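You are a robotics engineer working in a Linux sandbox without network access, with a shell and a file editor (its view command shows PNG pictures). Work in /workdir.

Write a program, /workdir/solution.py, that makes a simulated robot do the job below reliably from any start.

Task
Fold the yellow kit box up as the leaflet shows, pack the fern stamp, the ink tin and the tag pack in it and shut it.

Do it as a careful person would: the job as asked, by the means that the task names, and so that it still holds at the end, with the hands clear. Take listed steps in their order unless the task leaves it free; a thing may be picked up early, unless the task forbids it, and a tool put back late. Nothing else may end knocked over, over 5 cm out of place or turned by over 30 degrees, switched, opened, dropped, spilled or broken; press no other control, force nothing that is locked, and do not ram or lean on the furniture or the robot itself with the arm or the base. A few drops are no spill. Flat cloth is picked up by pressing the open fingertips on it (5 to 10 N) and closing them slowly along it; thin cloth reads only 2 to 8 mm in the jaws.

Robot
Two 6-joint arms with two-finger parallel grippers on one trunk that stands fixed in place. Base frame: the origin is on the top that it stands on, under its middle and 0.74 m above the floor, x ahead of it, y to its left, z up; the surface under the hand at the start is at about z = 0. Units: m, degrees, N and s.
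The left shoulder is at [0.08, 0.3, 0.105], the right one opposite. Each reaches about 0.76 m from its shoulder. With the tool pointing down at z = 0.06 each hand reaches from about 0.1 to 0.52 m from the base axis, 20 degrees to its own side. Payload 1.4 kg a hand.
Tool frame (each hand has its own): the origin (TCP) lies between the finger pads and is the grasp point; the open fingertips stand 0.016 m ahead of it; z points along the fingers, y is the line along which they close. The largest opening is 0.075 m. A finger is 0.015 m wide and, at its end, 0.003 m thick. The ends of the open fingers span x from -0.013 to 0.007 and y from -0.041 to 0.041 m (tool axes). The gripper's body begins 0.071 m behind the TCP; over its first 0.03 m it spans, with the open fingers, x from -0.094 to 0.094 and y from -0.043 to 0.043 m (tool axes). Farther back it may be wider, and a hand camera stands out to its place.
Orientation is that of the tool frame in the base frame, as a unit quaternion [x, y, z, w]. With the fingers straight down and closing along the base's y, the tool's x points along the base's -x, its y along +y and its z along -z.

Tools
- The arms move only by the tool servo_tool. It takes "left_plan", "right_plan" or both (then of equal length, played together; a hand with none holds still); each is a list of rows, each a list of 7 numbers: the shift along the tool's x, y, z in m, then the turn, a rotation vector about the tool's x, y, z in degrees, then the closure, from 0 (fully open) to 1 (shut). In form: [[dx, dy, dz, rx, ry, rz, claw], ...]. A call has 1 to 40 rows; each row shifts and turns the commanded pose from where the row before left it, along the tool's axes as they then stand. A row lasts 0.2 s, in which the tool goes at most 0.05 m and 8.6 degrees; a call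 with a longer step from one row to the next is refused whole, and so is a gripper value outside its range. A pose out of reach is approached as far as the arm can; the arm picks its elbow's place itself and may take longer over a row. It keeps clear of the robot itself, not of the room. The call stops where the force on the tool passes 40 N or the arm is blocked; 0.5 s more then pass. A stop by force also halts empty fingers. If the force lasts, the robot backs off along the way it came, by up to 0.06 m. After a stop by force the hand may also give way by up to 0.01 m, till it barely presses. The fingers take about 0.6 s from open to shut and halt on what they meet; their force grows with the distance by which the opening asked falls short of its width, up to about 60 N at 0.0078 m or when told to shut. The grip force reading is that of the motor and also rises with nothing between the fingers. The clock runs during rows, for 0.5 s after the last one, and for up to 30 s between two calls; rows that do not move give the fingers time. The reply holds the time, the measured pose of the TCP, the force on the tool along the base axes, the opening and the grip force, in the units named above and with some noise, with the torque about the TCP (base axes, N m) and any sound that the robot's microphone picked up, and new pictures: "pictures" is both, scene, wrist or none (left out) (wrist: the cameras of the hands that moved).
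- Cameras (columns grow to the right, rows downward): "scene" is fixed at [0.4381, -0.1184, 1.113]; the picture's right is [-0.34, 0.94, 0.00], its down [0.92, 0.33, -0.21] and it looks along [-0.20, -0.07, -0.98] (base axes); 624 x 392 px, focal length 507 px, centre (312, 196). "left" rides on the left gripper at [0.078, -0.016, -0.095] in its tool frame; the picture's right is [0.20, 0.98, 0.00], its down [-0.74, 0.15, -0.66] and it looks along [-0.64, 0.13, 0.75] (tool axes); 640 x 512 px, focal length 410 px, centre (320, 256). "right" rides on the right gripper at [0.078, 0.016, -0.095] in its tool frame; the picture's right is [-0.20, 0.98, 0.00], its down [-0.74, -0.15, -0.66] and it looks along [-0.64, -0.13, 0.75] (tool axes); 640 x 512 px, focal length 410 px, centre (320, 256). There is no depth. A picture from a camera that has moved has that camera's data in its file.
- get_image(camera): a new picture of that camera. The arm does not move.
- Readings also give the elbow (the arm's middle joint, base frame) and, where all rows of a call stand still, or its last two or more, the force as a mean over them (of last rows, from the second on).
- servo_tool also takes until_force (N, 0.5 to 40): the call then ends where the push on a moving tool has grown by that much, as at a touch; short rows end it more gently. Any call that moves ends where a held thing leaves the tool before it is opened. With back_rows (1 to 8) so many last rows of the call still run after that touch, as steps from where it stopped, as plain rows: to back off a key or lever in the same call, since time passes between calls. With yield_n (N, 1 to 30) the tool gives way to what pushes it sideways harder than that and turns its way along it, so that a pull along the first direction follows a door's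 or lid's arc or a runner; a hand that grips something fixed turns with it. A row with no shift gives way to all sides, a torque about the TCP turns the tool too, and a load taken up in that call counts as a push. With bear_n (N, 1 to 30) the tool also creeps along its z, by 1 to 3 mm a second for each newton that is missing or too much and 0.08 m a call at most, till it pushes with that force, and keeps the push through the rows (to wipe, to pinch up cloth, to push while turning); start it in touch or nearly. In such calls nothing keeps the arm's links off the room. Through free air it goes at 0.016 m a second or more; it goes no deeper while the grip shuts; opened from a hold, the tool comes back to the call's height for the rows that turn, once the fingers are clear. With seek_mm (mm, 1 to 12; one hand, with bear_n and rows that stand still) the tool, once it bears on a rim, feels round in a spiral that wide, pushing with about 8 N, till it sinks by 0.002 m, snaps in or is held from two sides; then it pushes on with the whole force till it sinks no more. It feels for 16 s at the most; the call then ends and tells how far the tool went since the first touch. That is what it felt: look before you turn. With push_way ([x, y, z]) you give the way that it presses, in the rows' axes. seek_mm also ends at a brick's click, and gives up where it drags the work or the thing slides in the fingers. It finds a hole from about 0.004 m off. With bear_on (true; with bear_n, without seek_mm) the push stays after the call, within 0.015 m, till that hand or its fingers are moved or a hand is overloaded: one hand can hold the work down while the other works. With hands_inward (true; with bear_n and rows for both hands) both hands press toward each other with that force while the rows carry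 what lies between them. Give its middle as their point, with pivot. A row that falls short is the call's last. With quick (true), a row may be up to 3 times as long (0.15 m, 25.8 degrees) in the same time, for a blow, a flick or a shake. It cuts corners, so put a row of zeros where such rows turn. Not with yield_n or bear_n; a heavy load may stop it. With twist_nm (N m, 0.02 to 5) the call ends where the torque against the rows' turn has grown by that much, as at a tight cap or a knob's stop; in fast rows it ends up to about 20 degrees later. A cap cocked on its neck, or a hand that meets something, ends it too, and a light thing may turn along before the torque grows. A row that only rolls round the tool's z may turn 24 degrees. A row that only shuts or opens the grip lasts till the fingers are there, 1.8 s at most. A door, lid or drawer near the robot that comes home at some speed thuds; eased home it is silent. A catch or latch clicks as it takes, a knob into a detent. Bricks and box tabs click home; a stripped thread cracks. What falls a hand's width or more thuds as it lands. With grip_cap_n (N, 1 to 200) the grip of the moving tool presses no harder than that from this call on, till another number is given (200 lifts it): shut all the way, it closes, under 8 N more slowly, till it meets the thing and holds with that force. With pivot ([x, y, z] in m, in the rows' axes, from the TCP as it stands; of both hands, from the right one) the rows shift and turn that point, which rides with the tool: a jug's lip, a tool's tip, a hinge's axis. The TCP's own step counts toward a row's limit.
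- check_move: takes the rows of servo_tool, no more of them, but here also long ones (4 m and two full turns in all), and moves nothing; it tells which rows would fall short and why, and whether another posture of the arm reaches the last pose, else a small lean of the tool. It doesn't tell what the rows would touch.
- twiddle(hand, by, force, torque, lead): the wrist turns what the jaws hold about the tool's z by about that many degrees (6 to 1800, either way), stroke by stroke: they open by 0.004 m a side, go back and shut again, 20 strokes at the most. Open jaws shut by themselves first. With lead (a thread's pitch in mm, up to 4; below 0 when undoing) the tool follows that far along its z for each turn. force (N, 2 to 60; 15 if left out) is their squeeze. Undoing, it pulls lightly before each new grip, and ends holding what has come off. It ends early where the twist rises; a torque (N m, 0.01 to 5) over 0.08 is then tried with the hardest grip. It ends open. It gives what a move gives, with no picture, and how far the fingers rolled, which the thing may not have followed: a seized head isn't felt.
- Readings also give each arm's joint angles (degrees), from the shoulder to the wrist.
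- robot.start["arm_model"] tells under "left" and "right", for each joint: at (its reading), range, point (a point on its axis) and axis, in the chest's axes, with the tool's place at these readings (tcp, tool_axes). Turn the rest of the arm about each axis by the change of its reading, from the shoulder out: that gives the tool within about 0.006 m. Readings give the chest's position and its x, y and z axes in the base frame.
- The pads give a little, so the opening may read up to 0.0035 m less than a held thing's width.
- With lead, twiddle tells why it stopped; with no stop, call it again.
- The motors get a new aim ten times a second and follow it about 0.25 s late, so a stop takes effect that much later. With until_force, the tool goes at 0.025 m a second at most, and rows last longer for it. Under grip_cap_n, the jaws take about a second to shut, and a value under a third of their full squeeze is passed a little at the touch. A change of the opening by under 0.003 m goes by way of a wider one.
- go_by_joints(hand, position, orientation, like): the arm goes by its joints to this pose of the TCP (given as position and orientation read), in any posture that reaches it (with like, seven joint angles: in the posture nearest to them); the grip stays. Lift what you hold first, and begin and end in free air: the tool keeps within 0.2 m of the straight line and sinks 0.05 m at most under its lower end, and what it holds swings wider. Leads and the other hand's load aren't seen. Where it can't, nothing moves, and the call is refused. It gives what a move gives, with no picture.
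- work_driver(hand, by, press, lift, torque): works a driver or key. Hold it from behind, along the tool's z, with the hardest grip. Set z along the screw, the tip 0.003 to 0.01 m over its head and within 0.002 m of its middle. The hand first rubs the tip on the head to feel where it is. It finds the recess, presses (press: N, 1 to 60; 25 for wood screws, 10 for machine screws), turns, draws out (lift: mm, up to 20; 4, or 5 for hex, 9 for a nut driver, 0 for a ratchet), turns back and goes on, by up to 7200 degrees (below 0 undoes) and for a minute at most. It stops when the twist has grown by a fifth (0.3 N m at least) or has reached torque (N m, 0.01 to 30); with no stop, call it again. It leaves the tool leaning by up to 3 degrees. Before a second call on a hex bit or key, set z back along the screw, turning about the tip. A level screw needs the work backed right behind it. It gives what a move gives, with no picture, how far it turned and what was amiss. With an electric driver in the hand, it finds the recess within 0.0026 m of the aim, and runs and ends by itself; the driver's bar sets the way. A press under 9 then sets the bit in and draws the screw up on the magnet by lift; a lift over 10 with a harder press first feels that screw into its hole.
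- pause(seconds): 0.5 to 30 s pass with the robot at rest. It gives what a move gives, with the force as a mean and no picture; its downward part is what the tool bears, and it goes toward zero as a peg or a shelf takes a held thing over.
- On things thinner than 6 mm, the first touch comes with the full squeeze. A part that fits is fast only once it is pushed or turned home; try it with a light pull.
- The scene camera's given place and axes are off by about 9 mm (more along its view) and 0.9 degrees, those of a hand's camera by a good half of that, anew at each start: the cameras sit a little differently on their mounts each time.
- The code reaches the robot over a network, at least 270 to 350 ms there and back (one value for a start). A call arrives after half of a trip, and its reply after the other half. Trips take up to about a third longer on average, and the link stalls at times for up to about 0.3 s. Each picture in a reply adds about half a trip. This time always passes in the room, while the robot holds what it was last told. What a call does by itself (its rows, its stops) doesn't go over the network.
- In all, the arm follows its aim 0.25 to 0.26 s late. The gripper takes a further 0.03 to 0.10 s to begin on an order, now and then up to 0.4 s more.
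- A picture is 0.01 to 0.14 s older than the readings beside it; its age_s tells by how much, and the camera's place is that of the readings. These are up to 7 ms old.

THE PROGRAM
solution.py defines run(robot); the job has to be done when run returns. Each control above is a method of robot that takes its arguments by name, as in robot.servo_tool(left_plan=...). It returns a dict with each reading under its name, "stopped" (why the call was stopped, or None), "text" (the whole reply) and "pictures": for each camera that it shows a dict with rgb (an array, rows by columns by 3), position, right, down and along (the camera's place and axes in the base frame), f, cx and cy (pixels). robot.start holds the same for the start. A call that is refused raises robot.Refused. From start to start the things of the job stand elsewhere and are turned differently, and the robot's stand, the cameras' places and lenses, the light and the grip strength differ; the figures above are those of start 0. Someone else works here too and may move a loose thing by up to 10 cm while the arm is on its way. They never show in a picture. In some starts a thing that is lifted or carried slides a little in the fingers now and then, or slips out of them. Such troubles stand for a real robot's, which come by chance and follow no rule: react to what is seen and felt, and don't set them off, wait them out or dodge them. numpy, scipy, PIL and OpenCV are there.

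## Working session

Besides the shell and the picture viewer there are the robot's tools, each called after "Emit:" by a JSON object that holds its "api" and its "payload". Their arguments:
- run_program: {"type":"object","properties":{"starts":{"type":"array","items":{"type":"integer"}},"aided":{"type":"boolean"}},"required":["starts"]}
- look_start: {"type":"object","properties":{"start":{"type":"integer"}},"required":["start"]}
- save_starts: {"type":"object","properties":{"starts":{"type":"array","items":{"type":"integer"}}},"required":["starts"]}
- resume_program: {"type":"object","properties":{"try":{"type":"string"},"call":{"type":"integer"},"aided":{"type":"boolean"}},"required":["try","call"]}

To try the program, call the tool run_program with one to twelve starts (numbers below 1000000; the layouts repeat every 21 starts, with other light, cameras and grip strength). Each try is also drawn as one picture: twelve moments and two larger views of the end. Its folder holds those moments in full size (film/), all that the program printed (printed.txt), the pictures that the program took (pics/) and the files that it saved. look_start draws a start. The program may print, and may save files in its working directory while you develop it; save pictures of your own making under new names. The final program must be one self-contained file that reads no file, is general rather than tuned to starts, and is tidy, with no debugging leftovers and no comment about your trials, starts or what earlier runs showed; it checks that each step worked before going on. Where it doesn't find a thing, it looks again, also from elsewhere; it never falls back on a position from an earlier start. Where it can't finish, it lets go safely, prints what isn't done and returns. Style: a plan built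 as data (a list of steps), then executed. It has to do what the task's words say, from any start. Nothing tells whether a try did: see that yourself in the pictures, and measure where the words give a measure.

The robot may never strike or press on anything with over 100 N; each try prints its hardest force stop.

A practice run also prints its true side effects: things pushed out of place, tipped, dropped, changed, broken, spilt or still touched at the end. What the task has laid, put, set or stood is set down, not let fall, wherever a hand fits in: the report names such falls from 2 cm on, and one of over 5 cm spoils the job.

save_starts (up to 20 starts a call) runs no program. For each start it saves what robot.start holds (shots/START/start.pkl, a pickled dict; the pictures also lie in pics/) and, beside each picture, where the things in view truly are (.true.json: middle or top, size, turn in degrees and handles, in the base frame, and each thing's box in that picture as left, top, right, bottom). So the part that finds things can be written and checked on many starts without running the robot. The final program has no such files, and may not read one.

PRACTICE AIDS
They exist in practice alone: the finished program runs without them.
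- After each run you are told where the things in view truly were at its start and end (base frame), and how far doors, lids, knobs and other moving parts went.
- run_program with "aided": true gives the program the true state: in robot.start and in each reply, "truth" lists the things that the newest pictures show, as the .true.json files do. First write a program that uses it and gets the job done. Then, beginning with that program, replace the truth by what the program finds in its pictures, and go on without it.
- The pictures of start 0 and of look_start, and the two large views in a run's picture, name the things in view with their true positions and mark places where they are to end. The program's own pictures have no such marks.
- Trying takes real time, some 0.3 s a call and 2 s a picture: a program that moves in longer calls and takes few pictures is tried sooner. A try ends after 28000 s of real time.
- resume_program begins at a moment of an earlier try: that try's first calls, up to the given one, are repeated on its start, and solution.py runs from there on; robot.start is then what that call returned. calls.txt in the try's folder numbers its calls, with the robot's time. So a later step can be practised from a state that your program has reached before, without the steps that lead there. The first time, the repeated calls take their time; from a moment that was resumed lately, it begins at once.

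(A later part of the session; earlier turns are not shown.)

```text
truly, at the end (base frame, m): yellow kit box middle [0.315, -0.062, 0.002], turned -88.0 degrees; yellow kit box inside top [0.316, -0.062, 0.003], turned -88.0 degrees; yellow t-shirt middle [0.25, 0.234, 0.032], its own corners (two of the hem, then the upper outer ends) [[0.282, 0.212, 0.001], [0.282, 0.232, 0.003], [0.234, 0.324, 0.001], [0.314, 0.172, 0.006]], the middle of its top edge [0.139, 0.2, 0.004], 21% lying open; yellow kit box wall top middle [0.241, -0.064, 0.05], turned to 89.5 degrees (shut 90.0, open 0.0); yellow kit box right side middle [0.317, -0.148, 0.026], turned to 89.7 degrees (shut 90.0, open 0.0); yellow kit box right lid wing middle [0.32, -0.144, 0.028], turned to 87.8 degrees (shut 90.0, open 0.0); yellow kit box left side middle [0.312, 0.025, 0.026], turned to 90.3 degrees (shut 90.0, open 0.0); yellow kit box front wall middle [0.238, -0.064, 0.026], turned to 89.4 degrees (shut 90.0, open 0.0); yellow kit box inner wall middle [0.245, -0.064, 0.026], turned to 89.7 degrees (shut 90.0, open 0.0); yellow kit box left lid wing middle [0.315, 0.021, 0.028], turned to 87.9 degrees (shut 90.0, open 0.0); yellow kit box lid flap middle [0.249, -0.064, 0.023], turned to 90.3 degrees (shut 90.0, open 0.0); yellow kit box left front ear middle [0.24, -0.007, 0.025], turned to 89.6 degrees (shut 90.0, open 0.0); yellow kit box lid middle [0.319, -0.062, 0.046], turned to 92.3 degrees (shut 90.0, open 0.0); yellow kit box back wall middle [0.391, -0.06, 0.026], turned to 90.4 degrees (shut 90.0, open 0.0); goods board middle [0.247, -0.435, 0.003], turned 88.0 degrees; orange t-shirt middle [0.273, -0.598, 0.031], its own corners (two of the hem, then the upper outer ends)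 [[0.243, -0.572, 0.001], [0.243, -0.592, 0.003], [0.291, -0.685, 0.001], [0.211, -0.532, 0.006]], the middle of its top edge [0.386, -0.559, 0.005], 21% lying open
truly, parts that move: yellow kit box lid flap turns from 90 (shut) to 0 (open) degrees: 0 at the start, 0 to 154.7 on the way, 90.3 at the end; yellow kit box inner wall turns from 90 (shut) to 0 (open) degrees: 0 at the start, -0.4 to 111.3 on the way, 89.7 at the end; yellow kit box wall top turns from 90 (shut) to 0 (open) degrees: -0 at the start, -0 to 104.3 on the way, 89.5 at the end; yellow kit box lid turns from 90 (shut) to 0 (open) degrees: 0 at the start, -1.8 to 92.3 on the way, 92.3 at the end; yellow kit box right lid wing turns from 90 (shut) to 0 (open) degrees: 0 at the start, 0 to 108.3 on the way, 87.8 at the end; yellow kit box front wall turns from 90 (shut) to 0 (open) degrees: -0 at the start, -0 to 90.5 on the way, 89.4 at the end; yellow kit box right front ear turns from 90 (shut) to 0 (open) degrees: -0 at the start, -43.2 to 154.6 on the way, 89.6 at the end; yellow kit box back wall turns from 90 (shut) to 0 (open) degrees: -0 at the start, -2.1 to 90.5 on the way, 90.4 at the end

start 56: the program ran to its end; ended at 1243 s after 580 calls; force stops 0; side effects: none; picture: runs/099_start56/film.png
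truly, at the start (base frame, m): yellow kit box middle [0.23, -0.164, 0.002], turned -26.0 degrees; fern stamp middle [0.349, -0.435, 0.015], turned 92.0 degrees; yellow kit box inside top [0.231, -0.163, 0.003], turned -26.0 degrees; ink tin middle [0.261, -0.438, 0.015], turned 92.0 degrees; tag pack middle [0.173, -0.442, 0.015], turned 92.0 degrees; orange t-shirt middle [0.271, -0.603, 0.03], its own corners (two of the hem, then the upper outer ends) [[0.243, -0.572, 0.001], [0.243, -0.592, 0.003], [0.29, -0.685, 0.001], [0.211, -0.532, 0.006]], the middle of its top edge [0.384, -0.557, 0.007], 21% lying open; baren knob middle [0.155, -0.78, 0.017], turned -90.0 degrees; yellow t-shirt middle [0.25, 0.234, 0.032], its own corners (two of the hem, then the upper outer ends) [[0.282, 0.212, 0.001], [0.282, 0.232, 0.003], [0.234, 0.324, 0.001], [0.314, 0.172, 0.006]], the middle of its top edge [0.139, 0.2, 0.004], 21% lying open; folded teal t-shirt middle [0.025, -0.625, 0.031], turned 91.0 degrees; folded teal t-shirt middle [0.015, -0.629, 0.01], turned 89.0 degrees; goods board middle [0.261, -0.438, 0.003], turned 92.0 degrees; yellow kit box lid flap middle [0.355, 0.095, 0.002], turned to 0.0 degrees (shut 90.0, open 0.0); baren cover middle [0.125, -0.885, 0.011], turned 90.0 degrees; yellow kit box left lid wing middle [0.226, 0.059, 0.002], turned to 0.0 degrees (shut 90.0, open 0.0); yellow kit box lid middle [0.315, 0.013, 0.002], turned to 0.0 degrees (shut 90.0, open 0.0); yellow kit box right lid wing middle [0.407, -0.028, 0.002], turned to 0.0 degrees (shut 90.0, open 0.0)
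truly, at the end (base frame, m): yellow kit box middle [0.307, -0.061, 0.002], turned -94.0 degrees; yellow kit box inside top [0.309, -0.061, 0.003], turned -94.0 degrees; yellow t-shirt middle [0.25, 0.234, 0.032], its own corners (two of the hem, then the upper outer ends) [[0.282, 0.212, 0.001], [0.282, 0.232, 0.003], [0.234, 0.324, 0.001], [0.314, 0.172, 0.006]], the middle of its top edge [0.139, 0.2, 0.004], 21% lying open; yellow kit box right side middle [0.301, -0.147, 0.026], turned to 90.9 degrees (shut 90.0, open 0.0); yellow kit box right lid wing middle [0.304, -0.143, 0.028], turned to 87.9 degrees (shut 90.0, open 0.0); yellow kit box wall top middle [0.234, -0.055, 0.05], turned to 88.7 degrees (shut 90.0, open 0.0); yellow kit box left side middle [0.314, 0.025, 0.026], turned to 90.3 degrees (shut 90.0, open 0.0); yellow kit box left lid wing middle [0.316, 0.022, 0.028], turned to 87.9 degrees (shut 90.0, open 0.0); yellow kit box left front ear middle [0.238, 0.002, 0.025], turned to 89.6 degrees (shut 90.0, open 0.0); yellow kit box front wall middle [0.231, -0.055, 0.026], turned to 89.4 degrees (shut 90.0, open 0.0); yellow kit box inner wall middle [0.238, -0.056, 0.026], turned to 90.4 degrees (shut 90.0, open 0.0); yellow kit box lid middle [0.312, -0.061, 0.046], turned to 92.3 degrees (shut 90.0, open 0.0); yellow kit box back wall middle [0.384, -0.066, 0.026], turned to 90.4 degrees (shut 90.0, open 0.0); goods board middle [0.261, -0.438, 0.003], turned 92.0 degrees; orange t-shirt middle [0.271, -0.603, 0.03], its own corners (two of the hem, then the upper outer ends) [[0.243, -0.572, 0.001], [0.243, -0.592, 0.003], [0.29, -0.685, 0.001], [0.211, -0.532, 0.006]], the middle of its top edge [0.384, -0.557, 0.007], 21% lying open
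truly, parts that move: yellow kit box lid flap turns from 90 (shut) to 0 (open) degrees: 0 at the start, 0 to 162.4 on the way, 95.7 at the end; yellow kit box left lid wing turns from 90 (shut) to 0 (open) degrees: 0 at the start, 0 to 106 on the way, 87.9 at the end; yellow kit box lid turns from 90 (shut) to 0 (open) degrees: 0 at the start, -1.7 to 92.3 on the way, 92.3 at the end; yellow kit box right lid wing turns from 90 (shut) to 0 (open) degrees: 0 at the start, 0 to 103.6 on the way, 87.9 at the end; yellow kit box inner wall turns from 90 (shut) to 0 (open) degrees: 0 at the start, -0.3 to 112.1 on the way, 90.4 at the end; yellow kit box back wall turns from 90 (shut) to 0 (open) degrees: -0 at the start, -1.4 to 90.6 on the way, 90.4 at the end; yellow kit box left side turns from 90 (shut) to 0 (open) degrees: 0 at the start, 0 to 151 on the way, 90.3 at the end; yellow kit box left back ear turns from 90 (shut) to 0 (open) degrees: 0 at the start, -43.9 to 158.9 on the way, 92 at the end
pack the tag pack: it is not in the hand

start 57: the program ran to its end; ended at 1344 s after 635 calls; force stops 0; side effects: none; picture: runs/099_start57/film.png
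truly, at the start (base frame, m): yellow kit box middle [0.24, -0.214, 0.002], turned 23.0 degrees; fern stamp middle [0.382, -0.492, 0.015], turned 89.0 degrees; yellow kit box inside top [0.239, -0.212, 0.003], turned 23.0 degrees; ink tin middle [0.294, -0.49, 0.015], turned 89.0 degrees; tag pack middle [0.206, -0.488, 0.015], turned 89.0 degrees; folded teal t-shirt middle [0.075, -0.675, 0.031], turned 91.0 degrees; orange t-shirt middle [0.325, -0.644, 0.032], its own corners (two of the hem, then the upper outer ends) [[0.293, -0.622, 0.001], [0.293, -0.642, 0.003], [0.341, -0.734, 0.001], [0.261, -0.582, 0.006]], the middle of its top edge [0.436, -0.61, 0.004], 21% lying open; yellow t-shirt middle [0.3, 0.184, 0.032], its own corners (two of the hem, then the upper outer ends) [[0.332, 0.162, 0.001], [0.332, 0.182, 0.003], [0.284, 0.274, 0.001], [0.364, 0.122, 0.006]], the middle of its top edge [0.189, 0.15, 0.004], 21% lying open; goods board middle [0.294, -0.49, 0.003], turned 89.0 degrees; baren knob middle [0.205, -0.83, 0.017], turned -90.0 degrees; yellow kit box left front ear middle [0.178, -0.351, 0.002], turned to -0.0 degrees (shut 90.0, open 0.0); yellow kit box inner wall middle [0.3, -0.357, 0.002], turned to 0.0 degrees (shut 90.0, open 0.0); baren cover middle [0.175, -0.935, 0.011], turned 90.0 degrees; yellow kit box wall top middle [0.29, -0.332, 0.002], turned to -0.0 degrees (shut 90.0, open 0.0); yellow kit box right lid wing middle [0.255, 0.009, 0.002], turned to 0.0 degrees (shut 90.0, open 0.0); yellow kit box front wall middle [0.279, -0.307, 0.002], turned to -0.0 degrees (shut 90.0, open 0.0)
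truly, at the end (base frame, m): yellow kit box middle [0.302, -0.062, 0.002], turned -87.0 degrees; yellow kit box inside top [0.303, -0.062, 0.003], turned -87.0 degrees; yellow t-shirt middle [0.3, 0.184, 0.032], its own corners (two of the hem, then the upper outer ends) [[0.332, 0.162, 0.001], [0.332, 0.182, 0.003], [0.284, 0.274, 0.001], [0.364, 0.122, 0.006]], the middle of its top edge [0.188, 0.15, 0.004], 21% lying open; yellow kit box wall top middle [0.228, -0.066, 0.05], turned to 90.0 degrees (shut 90.0, open 0.0); yellow kit box right side middle [0.306, -0.148, 0.026], turned to 90.0 degrees (shut 90.0, open 0.0); yellow kit box right lid wing middle [0.309, -0.144, 0.027], turned to 87.8 degrees (shut 90.0, open 0.0); yellow kit box left side middle [0.297, 0.025, 0.026], turned to 89.5 degrees (shut 90.0, open 0.0); yellow kit box left lid wing middle [0.3, 0.021, 0.027], turned to 87.8 degrees (shut 90.0, open 0.0); yellow kit box front wall middle [0.225, -0.066, 0.026], turned to 89.4 degrees (shut 90.0, open 0.0); yellow kit box lid flap middle [0.239, -0.065, 0.023], turned to 99.9 degrees (shut 90.0, open 0.0); yellow kit box left front ear middle [0.225, -0.008, 0.026], turned to 89.6 degrees (shut 90.0, open 0.0); yellow kit box lid middle [0.306, -0.062, 0.046], turned to 92.5 degrees (shut 90.0, open 0.0); yellow kit box back wall middle [0.378, -0.058, 0.026], turned to 90.5 degrees (shut 90.0, open 0.0); goods board middle [0.294, -0.49, 0.003], turned 89.0 degrees; box leaflet middle [-0.193, 0.012, 0.133], turned 89.0 degrees
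truly, parts that move: yellow kit box left front ear turns from 90 (shut) to 0 (open) degrees: -0 at the start, -61.3 to 154.9 on the way, 89.6 at the end; yellow kit box inner wall turns from 90 (shut) to 0 (open) degrees: 0 at the start, -0.3 to 112 on the way, 89.2 at the end; yellow kit box wall top turns from 90 (shut) to 0 (open) degrees: -0 at the start, -0 to 101.8 on the way, 90 at the end; yellow kit box right lid wing turns from 90 (shut) to 0 (open) degrees: 0 at the start, 0 to 116.4 on the way, 87.8 at the end; yellow kit box front wall turns from 90 (shut) to 0 (open) degrees: -0 at the start, -0 to 90.5 on the way, 89.4 at the end; yellow kit box back wall turns from 90 (shut) to 0 (open) degrees: -0 at the start, -2 to 90.5 on the way, 90.5 at the end; yellow kit box left back ear turns from 90 (shut) to 0 (open) degrees: 0 at the start, -61.2 to 154.2 on the way, 89.8 at the end; yellow kit box left side turns from 90 (shut) to 0 (open) degrees: 0 at the start, 0 to 155.9 on the way, 89.5 at the end

start 58: the program ran to its end; ended at 1282 s after 625 calls; force stops 0; side effects: none; picture: runs/099_start58/film.png
truly, at the start (base frame, m): yellow kit box middle [0.244, -0.143, 0.002], turned -27.0 degrees; fern stamp middle [0.303, -0.438, 0.015], turned 89.0 degrees; yellow kit box inside top [0.245, -0.141, 0.003], turned -27.0 degrees; ink tin middle [0.215, -0.436, 0.015], turned 89.0 degrees; tag pack middle [0.127, -0.434, 0.015], turned 89.0 degrees; orange t-shirt middle [0.273, -0.598, 0.031], its own corners (two of the hem, then the upper outer ends) [[0.243, -0.572, 0.001], [0.243, -0.592, 0.003], [0.291, -0.685, 0.001], [0.211, -0.532, 0.006]], the middle of its top edge [0.386, -0.559, 0.005], 21% lying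 open; yellow t-shirt middle [0.25, 0.234, 0.032], its own corners (two of the hem, then the upper outer ends) [[0.282, 0.212, 0.001], [0.282, 0.232, 0.003], [0.234, 0.324, 0.001], [0.314, 0.172, 0.006]], the middle of its top edge [0.139, 0.2, 0.004], 21% lying open; folded teal t-shirt middle [0.025, -0.625, 0.031], turned 91.0 degrees; baren knob middle [0.155, -0.78, 0.017], turned -90.0 degrees; folded teal t-shirt middle [0.015, -0.629, 0.01], turned 89.0 degrees; yellow kit box lid flap middle [0.376, 0.112, 0.002], turned to 0.0 degrees (shut 90.0, open 0.0); goods board middle [0.215, -0.436, 0.003], turned 89.0 degrees; yellow kit box left lid wing middle [0.246, 0.08, 0.002], turned to 0.0 degrees (shut 90.0, open 0.0); yellow kit box lid middle [0.334, 0.032, 0.002], turned to 0.0 degrees (shut 90.0, open 0.0); yellow kit box right lid wing middle [0.425, -0.012, 0.002], turned to 0.0 degrees (shut 90.0, open 0.0); yellow kit box inner wall middle [0.173, -0.281, 0.002], turned to 0.0 degrees (shut 90.0, open 0.0)
truly, at the end (base frame, m): yellow kit box middle [0.307, -0.063, 0.002], turned -88.0 degrees; yellow kit box inside top [0.308, -0.063, 0.003], turned -88.0 degrees; yellow t-shirt middle [0.25, 0.234, 0.032], its own corners (two of the hem, then the upper outer ends) [[0.282, 0.212, 0.001], [0.282, 0.232, 0.003], [0.234, 0.324, 0.001], [0.314, 0.172, 0.006]], the middle of its top edge [0.139, 0.2, 0.004], 21% lying open; yellow kit box wall top middle [0.233, -0.065, 0.05], turned to 90.5 degrees (shut 90.0, open 0.0); yellow kit box right side middle [0.31, -0.149, 0.026], turned to 90.6 degrees (shut 90.0, open 0.0); yellow kit box right lid wing middle [0.312, -0.145, 0.028], turned to 87.9 degrees (shut 90.0, open 0.0); yellow kit box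 left side middle [0.303, 0.024, 0.026], turned to 89.5 degrees (shut 90.0, open 0.0); yellow kit box left lid wing middle [0.306, 0.02, 0.028], turned to 87.8 degrees (shut 90.0, open 0.0); yellow kit box front wall middle [0.23, -0.065, 0.026], turned to 89.4 degrees (shut 90.0, open 0.0); yellow kit box inner wall middle [0.237, -0.065, 0.026], turned to 88.6 degrees (shut 90.0, open 0.0); yellow kit box lid flap middle [0.242, -0.065, 0.023], turned to 91.8 degrees (shut 90.0, open 0.0); yellow kit box left front ear middle [0.231, -0.008, 0.026], turned to 89.6 degrees (shut 90.0, open 0.0); yellow kit box lid middle [0.311, -0.062, 0.046], turned to 92.3 degrees (shut 90.0, open 0.0); yellow kit box back wall middle [0.383, -0.06, 0.026], turned to 90.4 degrees (shut 90.0, open 0.0); goods board middle [0.215, -0.446, 0.003], turned 87.0 degrees; orange t-shirt middle [0.3, -0.578, 0.026], its own corners (two of the hem, then the upper outer ends) [[0.242, -0.573, 0.001], [0.243, -0.591, 0.004], [0.295, -0.683, 0.001], [0.21, -0.528, 0.006]], the middle of its top edge [0.406, -0.57, 0.002], 21% lying open
truly, parts that move: yellow kit box lid flap turns from 90 (shut) to 0 (open) degrees: 0 at the start, 0 to 157.3 on the way, 91.8 at the end; yellow kit box left lid wing turns from 90 (shut) to 0 (open) degrees: 0 at the start, 0 to 105.1 on the way, 87.8 at the end; yellow kit box lid turns from 90 (shut) to 0 (open) degrees: 0 at the start, -1.7 to 92.3 on the way, 92.3 at the end; yellow kit box right lid wing turns from 90 (shut) to 0 (open) degrees: 0 at the start, 0 to 101.2 on the way, 87.9 at the end; yellow kit box inner wall turns from 90 (shut) to 0 (open) degrees: 0 at the start, -0.6 to 110.9 on the way, 88.6 at the end; yellow kit box right front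 ear turns from 90 (shut) to 0 (open) degrees: -0 at the start, -71.1 to 155 on the way, 89.6 at the end; yellow kit box left side turns from 90 (shut) to 0 (open) degrees: -0 at the start, -0 to 151.2 on the way, 89.5 at the end; yellow kit box left back ear turns from 90 (shut) to 0 (open) degrees: 0 at the start, -44.8 to 154.4 on the way, 90 at the end

start 59: the program ran to its end; ended at 1318 s after 621 calls; force stops 0; side effects: none; picture: runs/099_start59/film.png
truly, at the start (base frame, m): yellow kit box middle [0.221, -0.155, 0.002], turned -9.0 degrees; fern stamp middle [0.306, -0.429, 0.015], turned 92.0 degrees; yellow kit box inside top [0.222, -0.154, 0.003], turned -9.0 degrees; ink tin middle [0.218, -0.433, 0.015], turned 92.0 degrees; tag pack middle [0.13, -0.436, 0.015], turned 92.0 degrees; orange t-shirt middle [0.273, -0.6, 0.03], its own corners (two of the hem, then the upper outer ends) [[0.243, -0.572, 0.001], [0.243, -0.592, 0.003], [0.291, -0.685, 0.001], [0.211, -0.532, 0.006]], the middle of its top edge [0.386, -0.558, 0.005], 21% lying open; yellow t-shirt middle [0.25, 0.234, 0.032], its own corners (two of the hem, then the upper outer ends) [[0.282, 0.212, 0.001], [0.282, 0.232, 0.003], [0.234, 0.324, 0.001], [0.314, 0.172, 0.006]], the middle of its top edge [0.139, 0.2, 0.004], 21% lying open; folded teal t-shirt middle [0.025, -0.625, 0.031], turned 91.0 degrees; baren knob middle [0.155, -0.78, 0.017], turned -90.0 degrees; goods board middle [0.218, -0.433, 0.003], turned 92.0 degrees; yellow kit box lid flap middle [0.267, 0.128, 0.002], turned to 0.0 degrees (shut 90.0, open 0.0); baren cover middle [0.125, -0.885, 0.011], turned 90.0 degrees; yellow kit box right lid wing middle [0.352, 0.025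, 0.002], turned to 0.0 degrees (shut 90.0, open 0.0); yellow kit box lid middle [0.252, 0.038, 0.002], turned to 0.0 degrees (shut 90.0, open 0.0); yellow kit box inner wall middle [0.197, -0.309, 0.002], turned to 0.0 degrees (shut 90.0, open 0.0); yellow kit box wall top middle [0.201, -0.282, 0.002], turned to -0.0 degrees (shut 90.0, open 0.0)
truly, at the end (base frame, m): yellow kit box middle [0.306, -0.051, 0.002], turned -92.0 degrees; yellow kit box inside top [0.308, -0.051, 0.003], turned -92.0 degrees; yellow t-shirt middle [0.25, 0.234, 0.032], its own corners (two of the hem, then the upper outer ends) [[0.282, 0.212, 0.001], [0.282, 0.232, 0.003], [0.234, 0.324, 0.001], [0.314, 0.172, 0.006]], the middle of its top edge [0.139, 0.2, 0.004], 21% lying open; yellow kit box right front ear middle [0.231, -0.106, 0.026], turned to 89.6 degrees (shut 90.0, open 0.0); yellow kit box right side middle [0.304, -0.137, 0.026], turned to 89.6 degrees (shut 90.0, open 0.0); yellow kit box right lid wing middle [0.306, -0.134, 0.027], turned to 87.8 degrees (shut 90.0, open 0.0); yellow kit box wall top middle [0.233, -0.049, 0.05], turned to 90.2 degrees (shut 90.0, open 0.0); yellow kit box left side middle [0.309, 0.036, 0.026], turned to 89.6 degrees (shut 90.0, open 0.0); yellow kit box left lid wing middle [0.311, 0.032, 0.027], turned to 87.8 degrees (shut 90.0, open 0.0); yellow kit box front wall middle [0.229, -0.049, 0.026], turned to 89.4 degrees (shut 90.0, open 0.0); yellow kit box inner wall middle [0.236, -0.049, 0.026], turned to 89.0 degrees (shut 90.0, open 0.0); yellow kit box left front ear middle [0.234, 0.009, 0.026], turned to 89.6 degrees (shut 90.0, open 0.0); yellow kit box lid middle [0.311, -0.051, 0.046], turned to 92.6 degrees (shut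 90.0, open 0.0); yellow kit box back wall middle [0.383, -0.053, 0.026], turned to 90.5 degrees (shut 90.0, open 0.0); goods board middle [0.222, -0.448, 0.003], turned 86.0 degrees; box leaflet middle [-0.172, 0.071, 0.133], turned 95.0 degrees
truly, parts that move: yellow kit box lid flap turns from 90 (shut) to 0 (open) degrees: 0 at the start, 0 to 172 on the way, 102.6 at the end; yellow kit box right lid wing turns from 90 (shut) to 0 (open) degrees: 0 at the start, 0 to 102.8 on the way, 87.8 at the end; yellow kit box lid turns from 90 (shut) to 0 (open) degrees: 0 at the start, -1.7 to 92.6 on the way, 92.6 at the end; yellow kit box inner wall turns from 90 (shut) to 0 (open) degrees: 0 at the start, -0.5 to 112 on the way, 89 at the end; yellow kit box wall top turns from 90 (shut) to 0 (open) degrees: -0 at the start, -0 to 101.1 on the way, 90.2 at the end; yellow kit box left lid wing turns from 90 (shut) to 0 (open) degrees: 0 at the start, 0 to 107.3 on the way, 87.8 at the end; yellow kit box back wall turns from 90 (shut) to 0 (open) degrees: -0 at the start, -1.9 to 90.6 on the way, 90.5 at the end; yellow kit box left back ear turns from 90 (shut) to 0 (open) degrees: 0 at the start, -32.4 to 157.3 on the way, 91 at the end

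start 60: the program ran to its end; ended at 750 s after 351 calls; force stops 0; side effects: none; picture: runs/099_start60/film.png
truly, at the start (base frame, m): yellow kit box middle [0.235, -0.193, 0.002], turned 1.0 degrees; fern stamp middle [0.339, -0.434, 0.015], turned 91.0 degrees; yellow kit box inside top [0.235, -0.191, 0.003], turned 1.0 degrees; ink tin middle [0.251, -0.435, 0.015], turned 91.0 degrees; tag pack middle [0.163, -0.436, 0.015], turned 91.0 degrees; orange t-shirt middle [0.274, -0.597, 0.031], its own corners (two of the hem, then the upper outer ends) [[0.243, -0.572, 0.001], [0.243, -0.592, 0.003], [0.291, -0.685, 0.001], [0.211, -0.532, 0.006]], the middle of its top edge [0.387, -0.559, 0.004], 21% lying open; baren knob middle [0.155, -0.78, 0.017], turned -90.0 degrees; folded teal t-shirt middle [0.025, -0.625, 0.031], turned 91.0 degrees; yellow t-shirt middle [0.25, 0.234, 0.032], its own corners (two of the hem, then the upper outer ends) [[0.282, 0.212, 0.001], [0.282, 0.232, 0.003], [0.234, 0.324, 0.001], [0.314, 0.172, 0.006]], the middle of its top edge [0.139, 0.2, 0.004], 21% lying open; goods board middle [0.251, -0.435, 0.003], turned 91.0 degrees; baren cover middle [0.125, -0.885, 0.011], turned 90.0 degrees; yellow kit box lid flap middle [0.231, 0.094, 0.002], turned to 0.0 degrees (shut 90.0, open 0.0); yellow kit box inner wall middle [0.236, -0.348, 0.002], turned to 0.0 degrees (shut 90.0, open 0.0); yellow kit box right lid wing middle [0.333, 0.007, 0.002], turned to 0.0 degrees (shut 90.0, open 0.0); yellow kit box wall top middle [0.236, -0.321, 0.002], turned to -0.0 degrees (shut 90.0, open 0.0); yellow kit box lid middle [0.232, 0.003, 0.002], turned to 0.0 degrees (shut 90.0, open 0.0)
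truly, at the end (base frame, m): yellow kit box middle [0.315, -0.067, 0.002], turned -91.0 degrees; fern stamp middle [0.339, -0.434, 0.015], turned 91.0 degrees; yellow kit box inside top [0.317, -0.067, 0.003], turned -91.0 degrees; ink tin middle [0.251, -0.435, 0.015], turned 91.0 degrees; tag pack middle [0.163, -0.436, 0.015], turned 91.0 degrees; yellow kit box right front ear middle [0.24, -0.128, 0.03], turned to 88.7 degrees (shut 90.0, open 0.0); yellow t-shirt middle [0.25, 0.234, 0.032], its own corners (two of the hem, then the upper outer ends) [[0.282, 0.212, 0.001], [0.282, 0.232, 0.003], [0.234, 0.324, 0.001], [0.314, 0.172, 0.006]], the middle of its top edge [0.139, 0.2, 0.004], 21% lying open; yellow kit box inner wall middle [0.189, -0.065, 0.057], turned to 1.0 degrees (shut 90.0, open 0.0); yellow kit box right side middle [0.314, -0.157, 0.025], turned to 80.1 degrees (shut 90.0, open 0.0); yellow kit box left side middle [0.316, 0.024, 0.025], turned to 81.1 degrees (shut 90.0, open 0.0); yellow kit box wall top middle [0.197, -0.065, 0.032], turned to 37.7 degrees (shut 90.0, open 0.0); yellow kit box left front ear middle [0.243, -0.005, 0.03], turned to 91.4 degrees (shut 90.0, open 0.0); yellow kit box front wall middle [0.218, -0.066, 0.015], turned to 33.8 degrees (shut 90.0, open 0.0); yellow kit box right back ear middle [0.387, -0.131, 0.03], turned to 90.7 degrees (shut 90.0, open 0.0); yellow kit box left back ear middle [0.388, -0.004, 0.029], turned to 90.6 degrees (shut 90.0, open 0.0); goods board middle [0.251, -0.435, 0.003], turned 91.0 degrees
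truly, parts that move: yellow kit box lid flap turns from 90 (shut) to 0 (open) degrees: 0 at the start, 0 to 0 on the way, 0 at the end; yellow kit box inner wall turns from 90 (shut) to 0 (open) degrees: 0 at the start, -2.2 to 14.4 on the way, 1 at the end; yellow kit box right lid wing turns from 90 (shut) to 0 (open) degrees: 0 at the start, 0 to 0 on the way, -0 at the end; yellow kit box wall top turns from 90 (shut) to 0 (open) degrees: -0 at the start, -0 to 104.8 on the way, 37.7 at the end; yellow kit box lid turns from 90 (shut) to 0 (open) degrees: 0 at the start, -1.5 to 0 on the way, -1.4 at the end; yellow kit box left front ear turns from 90 (shut) to 0 (open) degrees: -0 at the start, -43 to 157.2 on the way, 91.4 at the end; yellow kit box back wall turns from 90 (shut) to 0 (open) degrees: -0 at the start, -2 to 0.3 on the way, -0 at the end; yellow kit box left back ear turns from 90 (shut) to 0 (open) degrees: 0 at the start, -43 to 155.9 on the way, 90.6 at the end
roll the front wall over: the inner wall does not come upright
roll the front wall over: the inner wall does not come upright
roll the front wall over: the inner wall does not come upright
roll the front wall over: the inner wall does not come upright
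Not done: roll the front wall over; draw the lid onto the table; crease the flap; crease the left wing; crease the right wing; make room before the box; fold the back wall up; pack the fern stamp; pack the ink tin; pack the tag pack; tuck the wings in; shut the lid

start 61: the program ran to its end; ended at 1319 s after 647 calls; force stops 0; side effects: none; picture: runs/099_start61/film.png
truly, at the start (base frame, m): yellow kit box middle [0.292, -0.218, 0.002], turned -32.0 degrees; fern stamp middle [0.364, -0.483, 0.015], turned 89.0 degrees; yellow kit box inside top [0.293, -0.217, 0.003], turned -32.0 degrees; ink tin middle [0.276, -0.482, 0.015], turned 89.0 degrees; tag pack middle [0.188, -0.481, 0.015], turned 89.0 degrees; folded teal t-shirt middle [0.075, -0.675, 0.031], turned 91.0 degrees; orange t-shirt middle [0.325, -0.644, 0.032], its own corners (two of the hem, then the upper outer ends) [[0.293, -0.622, 0.001], [0.293, -0.642, 0.003], [0.341, -0.734, 0.001], [0.261, -0.582, 0.006]], the middle of its top edge [0.436, -0.61, 0.004], 21% lying open; folded teal t-shirt middle [0.065, -0.679, 0.01], turned 89.0 degrees; yellow t-shirt middle [0.3, 0.184, 0.032], its own corners (two of the hem, then the upper outer ends) [[0.332, 0.162, 0.001], [0.332, 0.182, 0.003], [0.284, 0.274, 0.001], [0.364, 0.122, 0.006]], the middle of its top edge [0.189, 0.15, 0.004], 21% lying open; goods board middle [0.276, -0.482, 0.003], turned 89.0 degrees; baren knob middle [0.205, -0.83, 0.017], turned -90.0 degrees; yellow kit box lid flap middle [0.443, 0.027, 0.002], turned to 0.0 degrees (shut 90.0, open 0.0); yellow kit box inner wall middle [0.211, -0.35, 0.002], turned to 0.0 degrees (shut 90.0, open 0.0); yellow kit box right front ear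 middle [0.333, -0.363, 0.002], turned to -0.0 degrees (shut 90.0, open 0.0); yellow kit box wall top middle [0.225, -0.327, 0.002], turned to -0.0 degrees (shut 90.0, open 0.0); yellow kit box left lid wing middle [0.311, 0.004, 0.002], turned to 0.0 degrees (shut 90.0, open 0.0)
truly, at the end (base frame, m): yellow kit box middle [0.304, -0.055, 0.002], turned -92.0 degrees; yellow kit box inside top [0.306, -0.055, 0.003], turned -92.0 degrees; yellow t-shirt middle [0.3, 0.184, 0.032], its own corners (two of the hem, then the upper outer ends) [[0.332, 0.162, 0.001], [0.332, 0.182, 0.003], [0.284, 0.274, 0.001], [0.364, 0.122, 0.006]], the middle of its top edge [0.188, 0.15, 0.004], 21% lying open; yellow kit box right side middle [0.301, -0.142, 0.026], turned to 90.3 degrees (shut 90.0, open 0.0); yellow kit box right lid wing middle [0.303, -0.138, 0.027], turned to 87.8 degrees (shut 90.0, open 0.0); yellow kit box wall top middle [0.231, -0.052, 0.049], turned to 92.0 degrees (shut 90.0, open 0.0); yellow kit box left side middle [0.308, 0.031, 0.026], turned to 90.0 degrees (shut 90.0, open 0.0); yellow kit box left lid wing middle [0.31, 0.027, 0.027], turned to 87.8 degrees (shut 90.0, open 0.0); yellow kit box front wall middle [0.227, -0.052, 0.026], turned to 89.4 degrees (shut 90.0, open 0.0); yellow kit box inner wall middle [0.234, -0.052, 0.026], turned to 87.2 degrees (shut 90.0, open 0.0); yellow kit box left front ear middle [0.233, 0.005, 0.026], turned to 89.6 degrees (shut 90.0, open 0.0); yellow kit box lid middle [0.309, -0.055, 0.046], turned to 92.7 degrees (shut 90.0, open 0.0); yellow kit box back wall middle [0.38, -0.058, 0.026], turned to 90.5 degrees (shut 90.0, open 0.0); goods board middle [0.276, -0.482, 0.003], turned 89.0 degrees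; box leaflet middle [-0.186, 0.051, 0.133], turned 83.0 degrees
truly, parts that move: yellow kit box lid flap turns from 90 (shut) to 0 (open) degrees: 0 at the start, 0 to 171 on the way, 103.4 at the end; yellow kit box inner wall turns from 90 (shut) to 0 (open) degrees: 0 at the start, -0.4 to 112.2 on the way, 87.2 at the end; yellow kit box right front ear turns from 90 (shut) to 0 (open) degrees: -0 at the start, -69.6 to 155 on the way, 89.6 at the end; yellow kit box wall top turns from 90 (shut) to 0 (open) degrees: -0 at the start, -0 to 104.9 on the way, 92 at the end; yellow kit box left lid wing turns from 90 (shut) to 0 (open) degrees: 0 at the start, 0 to 102.7 on the way, 87.8 at the end; yellow kit box front wall turns from 90 (shut) to 0 (open) degrees: -0 at the start, -0.1 to 90.5 on the way, 89.4 at the end; yellow kit box left side turns from 90 (shut) to 0 (open) degrees: 0 at the start, 0 to 155.2 on the way, 90 at the end; yellow kit box back wall turns from 90 (shut) to 0 (open) degrees: -0 at the start, -0.9 to 90.6 on the way, 90.5 at the end
pack the tag pack: it is not in the hand

start 62: the program ran to its end; ended at 1232 s after 592 calls; force stops 0; side effects: none; picture: runs/099_start62/film.png
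truly, at the start (base frame, m): yellow kit box middle [0.318, -0.191, 0.002], turned 4.0 degrees; fern stamp middle [0.339, -0.431, 0.015], turned 95.0 degrees; yellow kit box inside top [0.318, -0.19, 0.003], turned 4.0 degrees; ink tin middle [0.251, -0.438, 0.015], turned 95.0 degrees; tag pack middle [0.163, -0.446, 0.015], turned 95.0 degrees; orange t-shirt middle [0.275, -0.594, 0.032], its own corners (two of the hem, then the upper outer ends) [[0.243, -0.572, 0.001], [0.243, -0.592, 0.003], [0.291, -0.684, 0.001], [0.211, -0.532, 0.006]], the middle of its top edge [0.386, -0.56, 0.004], 21% lying open; folded teal t-shirt middle [0.025, -0.625, 0.031], turned 91.0 degrees; yellow t-shirt middle [0.25, 0.234, 0.032], its own corners (two of the hem, then the upper outer ends) [[0.282, 0.212, 0.001], [0.282, 0.232, 0.003], [0.234, 0.324, 0.001], [0.314, 0.172, 0.006]], the middle of its top edge [0.139, 0.2, 0.004], 21% lying open; goods board middle [0.251, -0.438, 0.003], turned 95.0 degrees; baren knob middle [0.155, -0.78, 0.017], turned -90.0 degrees; yellow kit box lid flap middle [0.3, 0.095, 0.002], turned to 0.0 degrees (shut 90.0, open 0.0); yellow kit box left front ear middle [0.215, -0.301, 0.002], turned to -0.0 degrees (shut 90.0, open 0.0); yellow kit box inner wall middle [0.328, -0.346, 0.002], turned to 0.0 degrees (shut 90.0, open 0.0); yellow kit box right lid wing middle [0.405, 0.014, 0.002], turned to 0.0 degrees (shut 90.0, open 0.0); yellow kit box wall top middle [0.326, -0.319, 0.002], turned to -0.0 degrees (shut 90.0, open 0.0); yellow kit box lid middle [0.306, 0.005, 0.002], turned to 0.0 degrees (shut 90.0, open 0.0)
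truly, at the end (base frame, m): yellow kit box middle [0.295, -0.061, 0.002], turned -85.0 degrees; yellow kit box inside top [0.297, -0.061, 0.003], turned -85.0 degrees; yellow t-shirt middle [0.25, 0.234, 0.032], its own corners (two of the hem, then the upper outer ends) [[0.282, 0.212, 0.001], [0.282, 0.232, 0.003], [0.234, 0.324, 0.001], [0.314, 0.172, 0.006]], the middle of its top edge [0.139, 0.2, 0.004], 21% lying open; yellow kit box wall top middle [0.222, -0.067, 0.05], turned to 87.3 degrees (shut 90.0, open 0.0); yellow kit box right side middle [0.302, -0.148, 0.026], turned to 90.1 degrees (shut 90.0, open 0.0); yellow kit box right lid wing middle [0.304, -0.144, 0.027], turned to 87.8 degrees (shut 90.0, open 0.0); yellow kit box left side middle [0.288, 0.025, 0.026], turned to 89.5 degrees (shut 90.0, open 0.0); yellow kit box left lid wing middle [0.291, 0.021, 0.027], turned to 87.8 degrees (shut 90.0, open 0.0); yellow kit box front wall middle [0.218, -0.068, 0.026], turned to 89.4 degrees (shut 90.0, open 0.0); yellow kit box inner wall middle [0.225, -0.067, 0.026], turned to 91.9 degrees (shut 90.0, open 0.0); yellow kit box lid flap middle [0.233, -0.067, 0.023], turned to 99.5 degrees (shut 90.0, open 0.0); yellow kit box left front ear middle [0.217, -0.01, 0.026], turned to 89.6 degrees (shut 90.0, open 0.0); yellow kit box lid middle [0.299, -0.061, 0.046], turned to 92.4 degrees (shut 90.0, open 0.0); yellow kit box back wall middle [0.371, -0.055, 0.026], turned to 90.5 degrees (shut 90.0, open 0.0); goods board middle [0.251, -0.438, 0.003], turned 95.0 degrees; orange t-shirt middle [0.275, -0.594, 0.032], its own corners (two of the hem, then the upper outer ends) [[0.243, -0.572, 0.001], [0.243, -0.592, 0.003], [0.291, -0.684, 0.001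], [0.211, -0.532, 0.006]], the middle of its top edge [0.386, -0.56, 0.004], 21% lying open
truly, parts that move: yellow kit box lid flap turns from 90 (shut) to 0 (open) degrees: 0 at the start, 0 to 167.9 on the way, 99.5 at the end; yellow kit box left front ear turns from 90 (shut) to 0 (open) degrees: -0 at the start, -51.3 to 154.5 on the way, 89.6 at the end; yellow kit box inner wall turns from 90 (shut) to 0 (open) degrees: 0 at the start, -0.5 to 111.1 on the way, 91.9 at the end; yellow kit box right lid wing turns from 90 (shut) to 0 (open) degrees: 0 at the start, 0 to 107.3 on the way, 87.8 at the end; yellow kit box wall top turns from 90 (shut) to 0 (open) degrees: -0 at the start, -0 to 104.4 on the way, 87.3 at the end; yellow kit box lid turns from 90 (shut) to 0 (open) degrees: 0 at the start, -1.6 to 92.4 on the way, 92.4 at the end; yellow kit box back wall turns from 90 (shut) to 0 (open) degrees: -0 at the start, -1.8 to 90.6 on the way, 90.5 at the end; yellow kit box left back ear turns from 90 (shut) to 0 (open) degrees: 0 at the start, -51.2 to 157.3 on the way, 91.1 at the end

start 63: the program ran to its end; ended at 1321 s after 621 calls; force stops 0; side effects: none; picture: runs/099_start63/film.png
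truly, at the start (base frame, m): yellow kit box middle [0.222, -0.215, 0.002], turned 14.0 degrees; fern stamp middle [0.366, -0.485, 0.015], turned 89.0 degrees; yellow kit box inside top [0.222, -0.214, 0.003], turned 14.0 degrees; ink tin middle [0.278, -0.484, 0.015], turned 89.0 degrees; tag pack middle [0.19, -0.483, 0.015], turned 89.0 degrees; orange t-shirt middle [0.325, -0.644, 0.032], its own corners (two of the hem, then the upper outer ends) [[0.293, -0.622, 0.001], [0.293, -0.642, 0.003], [0.341, -0.734, 0.001], [0.261, -0.582, 0.006]], the middle of its top edge [0.436, -0.61, 0.004], 21% lying open; folded teal t-shirt middle [0.075, -0.675, 0.031], turned 91.0 degrees; yellow t-shirt middle [0.3, 0.184, 0.032], its own corners (two of the hem, then the upper outer ends) [[0.332, 0.162, 0.001], [0.332, 0.182, 0.003], [0.284, 0.274, 0.001], [0.364, 0.122, 0.006]], the middle of its top edge [0.189, 0.15, 0.004], 21% lying open; folded teal t-shirt middle [0.065, -0.679, 0.01], turned 89.0 degrees; goods board middle [0.278, -0.484, 0.003], turned 89.0 degrees; baren knob middle [0.205, -0.83, 0.017], turned -90.0 degrees; yellow kit box inner wall middle [0.261, -0.366, 0.002], turned to 0.0 degrees (shut 90.0, open 0.0); yellow kit box left front ear middle [0.141, -0.342, 0.002], turned to -0.0 degrees (shut 90.0, open 0.0); yellow kit box wall top middle [0.254, -0.339, 0.002], turned to -0.0 degrees (shut 90.0, open 0.0); yellow kit box front wall middle [0.247, -0.313, 0.002], turned to -0.0 degrees (shut 90.0, open 0.0); baren cover middle [0.175, -0.935, 0.011], turned 90.0 degrees
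truly, at the end (base frame, m): yellow kit box middle [0.309, -0.06, 0.002], turned -91.0 degrees; yellow kit box inside top [0.311, -0.06, 0.003], turned -91.0 degrees; yellow t-shirt middle [0.3, 0.184, 0.032], its own corners (two of the hem, then the upper outer ends) [[0.332, 0.162, 0.001], [0.332, 0.182, 0.003], [0.284, 0.274, 0.001], [0.364, 0.122, 0.006]], the middle of its top edge [0.188, 0.15, 0.004], 21% lying open; yellow kit box right side middle [0.308, -0.146, 0.026], turned to 90.7 degrees (shut 90.0, open 0.0); yellow kit box right lid wing middle [0.31, -0.142, 0.028], turned to 87.9 degrees (shut 90.0, open 0.0); yellow kit box wall top middle [0.236, -0.059, 0.05], turned to 89.6 degrees (shut 90.0, open 0.0); yellow kit box left side middle [0.31, 0.027, 0.026], turned to 90.0 degrees (shut 90.0, open 0.0); yellow kit box left lid wing middle [0.313, 0.023, 0.028], turned to 87.8 degrees (shut 90.0, open 0.0); yellow kit box front wall middle [0.232, -0.058, 0.026], turned to 89.4 degrees (shut 90.0, open 0.0); yellow kit box inner wall middle [0.239, -0.059, 0.026], turned to 89.6 degrees (shut 90.0, open 0.0); yellow kit box left front ear middle [0.237, -0.001, 0.026], turned to 89.6 degrees (shut 90.0, open 0.0); yellow kit box lid middle [0.314, -0.06, 0.046], turned to 92.4 degrees (shut 90.0, open 0.0); yellow kit box back wall middle [0.386, -0.061, 0.026], turned to 90.4 degrees (shut 90.0, open 0.0); goods board middle [0.278, -0.484, 0.003], turned 89.0 degrees; box leaflet middle [-0.159, 0.057, 0.133], turned 89.0 degrees
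truly, parts that move: yellow kit box inner wall turns from 90 (shut) to 0 (open) degrees: 0 at the start, -0.4 to 112 on the way, 89.6 at the end; yellow kit box left front ear turns from 90 (shut) to 0 (open) degrees: -0 at the start, -43.9 to 141.4 on the way, 89.6 at the end; yellow kit box wall top turns from 90 (shut) to 0 (open) degrees: -0 at the start, -0 to 104.4 on the way, 89.6 at the end; yellow kit box front wall turns from 90 (shut) to 0 (open) degrees: -0 at the start, -0 to 91.2 on the way, 89.4 at the end; yellow kit box lid flap turns from 90 (shut) to 0 (open) degrees: 0 at the start, 0 to 163.7 on the way, 96.3 at the end; yellow kit box back wall turns from 90 (shut) to 0 (open) degrees: -0 at the start, -2 to 90.5 on the way, 90.4 at the end; yellow kit box left side turns from 90 (shut) to 0 (open) degrees: 0 at the start, 0 to 150.9 on the way, 90 at the end; yellow kit box left back ear turns from 90 (shut) to 0 (open) degrees: 0 at the start, -43.8 to 154.6 on the way, 90 at the end
fold the back wall up: the box is not where it was

start 64: the program ran to its end; ended at 1333 s after 626 calls; force stops 0; side effects: none; picture: runs/099_start64/film.png
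truly, at the start (base frame, m): yellow kit box middle [0.241, -0.12, 0.002], turned -1.0 degrees; fern stamp middle [0.327, -0.405, 0.015], turned 101.0 degrees; yellow kit box inside top [0.241, -0.118, 0.003], turned -1.0 degrees; ink tin middle [0.24, -0.422, 0.015], turned 101.0 degrees; tag pack middle [0.154, -0.438, 0.015], turned 101.0 degrees; orange t-shirt middle [0.275, -0.594, 0.032], its own corners (two of the hem, then the upper outer ends) [[0.243, -0.572, 0.001], [0.243, -0.592, 0.003], [0.291, -0.684, 0.001], [0.211, -0.532, 0.006]], the middle of its top edge [0.386, -0.56, 0.004], 21% lying open; folded teal t-shirt middle [0.025, -0.625, 0.031], turned 91.0 degrees; yellow t-shirt middle [0.25, 0.234, 0.032], its own corners (two of the hem, then the upper outer ends) [[0.282, 0.212, 0.001], [0.282, 0.232, 0.003], [0.234, 0.324, 0.001], [0.314, 0.173, 0.007]], the middle of its top edge [0.139, 0.2, 0.004], 21% lying open; goods board middle [0.24, -0.422, 0.003], turned 101.0 degrees; yellow kit box lid flap middle [0.246, 0.167, 0.004], turned to 0.0 degrees (shut 90.0, open 0.0); yellow kit box right lid wing middle [0.345, 0.078, 0.003], turned to -0.0 degrees (shut 90.0, open 0.0); baren knob middle [0.155, -0.78, 0.017], turned -90.0 degrees; yellow kit box lid middle [0.244, 0.076, 0.003], turned to 0.4 degrees (shut 90.0, open 0.0); yellow kit box inner wall middle [0.239, -0.275, 0.002], turned to 0.0 degrees (shut 90.0, open 0.0); yellow kit box wall top middle [0.239, -0.248, 0.002], turned to 0.0 degrees (shut 90.0, open 0.0); yellow kit box right back ear middle [0.353, -0.021, 0.002], turned to 0.0 degrees (shut 90.0, open 0.0)
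truly, at the end (base frame, m): yellow kit box middle [0.288, -0.066, 0.002], turned -85.0 degrees; yellow kit box inside top [0.29, -0.066, 0.003], turned -85.0 degrees; yellow t-shirt middle [0.25, 0.25, 0.03], its own corners (two of the hem, then the upper outer ends) [[0.285, 0.213, 0.001], [0.284, 0.233, 0.003], [0.235, 0.325, 0.001], [0.301, 0.211, 0.056]], the middle of its top edge [0.186, 0.176, 0.002], 19% lying open; yellow kit box wall top middle [0.215, -0.073, 0.05], turned to 90.3 degrees (shut 90.0, open 0.0); yellow kit box right side middle [0.296, -0.153, 0.026], turned to 89.5 degrees (shut 90.0, open 0.0); yellow kit box right lid wing middle [0.299, -0.148, 0.028], turned to 87.8 degrees (shut 90.0, open 0.0); yellow kit box front wall middle [0.212, -0.074, 0.026], turned to 89.4 degrees (shut 90.0, open 0.0); yellow kit box left side middle [0.28, 0.019, 0.026], turned to 90.7 degrees (shut 90.0, open 0.0); yellow kit box inner wall middle [0.219, -0.073, 0.026], turned to 88.8 degrees (shut 90.0, open 0.0); yellow kit box left lid wing middle [0.283, 0.016, 0.028], turned to 87.9 degrees (shut 90.0, open 0.0); yellow kit box lid flap middle [0.226, -0.072, 0.023], turned to 99.1 degrees (shut 90.0, open 0.0); yellow kit box lid middle [0.293, -0.066, 0.046], turned to 92.5 degrees (shut 90.0, open 0.0); yellow kit box left front ear middle [0.21, -0.017, 0.025], turned to 89.6 degrees (shut 90.0, open 0.0); yellow kit box back wall middle [0.364, -0.059, 0.026], turned to 90.4 degrees (shut 90.0, open 0.0); goods board middle [0.241, -0.422, 0.003], turned 101.0 degrees; orange t-shirt middle [0.275, -0.594, 0.032], its own corners (two of the hem, then the upper outer ends) [[0.243, -0.572, 0.001], [0.243, -0.592, 0.003], [0.291, -0.684, 0.001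], [0.211, -0.532, 0.006]], the middle of its top edge [0.386, -0.56, 0.004], 21% lying open
truly, parts that move: yellow kit box lid flap turns from 90 (shut) to 0 (open) degrees: 0 at the start, -0.8 to 168.3 on the way, 99.1 at the end; yellow kit box right lid wing turns from 90 (shut) to 0 (open) degrees: -0 at the start, -0 to 111.9 on the way, 87.8 at the end; yellow kit box lid turns from 90 (shut) to 0 (open) degrees: 0.4 at the start, -1.6 to 92.5 on the way, 92.5 at the end; yellow kit box inner wall turns from 90 (shut) to 0 (open) degrees: 0 at the start, -0.4 to 111 on the way, 88.8 at the end; yellow kit box wall top turns from 90 (shut) to 0 (open) degrees: 0 at the start, 0 to 104.1 on the way, 90.3 at the end; yellow kit box right back ear turns from 90 (shut) to 0 (open) degrees: 0 at the start, -34.9 to 156.6 on the way, 90.1 at the end; yellow kit box left lid wing turns from 90 (shut) to 0 (open) degrees: -0 at the start, -0 to 115.9 on the way, 87.9 at the end; yellow kit box back wall turns from 90 (shut) to 0 (open) degrees: 0.3 at the start, -1.8 to 90.6 on the way, 90.4 at the end
fold the back wall up: the box is not where it was
```

```bash
cd /workdir && md5sum solution.py /tmp/solution_099.py && ls runs | tail -15 && cat runs/099_start60/printed.txt | tail -30 && ls runs/099_start60/pics | wc -l && wc -l solution.py src/*.py
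```

```text
e64aee2bee1c07da9d2cb67835f3f665  solution.py
e64aee2bee1c07da9d2cb67835f3f665  /tmp/solution_099.py
096_start48
097_start48
098_start48
099_start53
099_start54
099_start55
099_start56
099_start57
099_start58
099_start59
099_start60
099_start61
099_start62
099_start63
099_start64
roll the front wall over: the inner wall does not come upright
roll the front wall over: the inner wall does not come upright
roll the front wall over: the inner wall does not come upright
roll the front wall over: the inner wall does not come upright
Not done: roll the front wall over; draw the lid onto the table; crease the flap; crease the left wing; crease the right wing; make room before the box; fold the back wall up; pack the fern stamp; pack the ink tin; pack the tag pack; tuck the wings in; shut the lid
166
  2054 solution.py
   355 src/a_head.py
   134 src/b_model.py
   413 src/c_vision.py
   373 src/d_job.py
   292 src/e_fold.py
   190 src/f_lid.py
   213 src/g_goods.py
    84 src/z_plan.py
  4108 total
```

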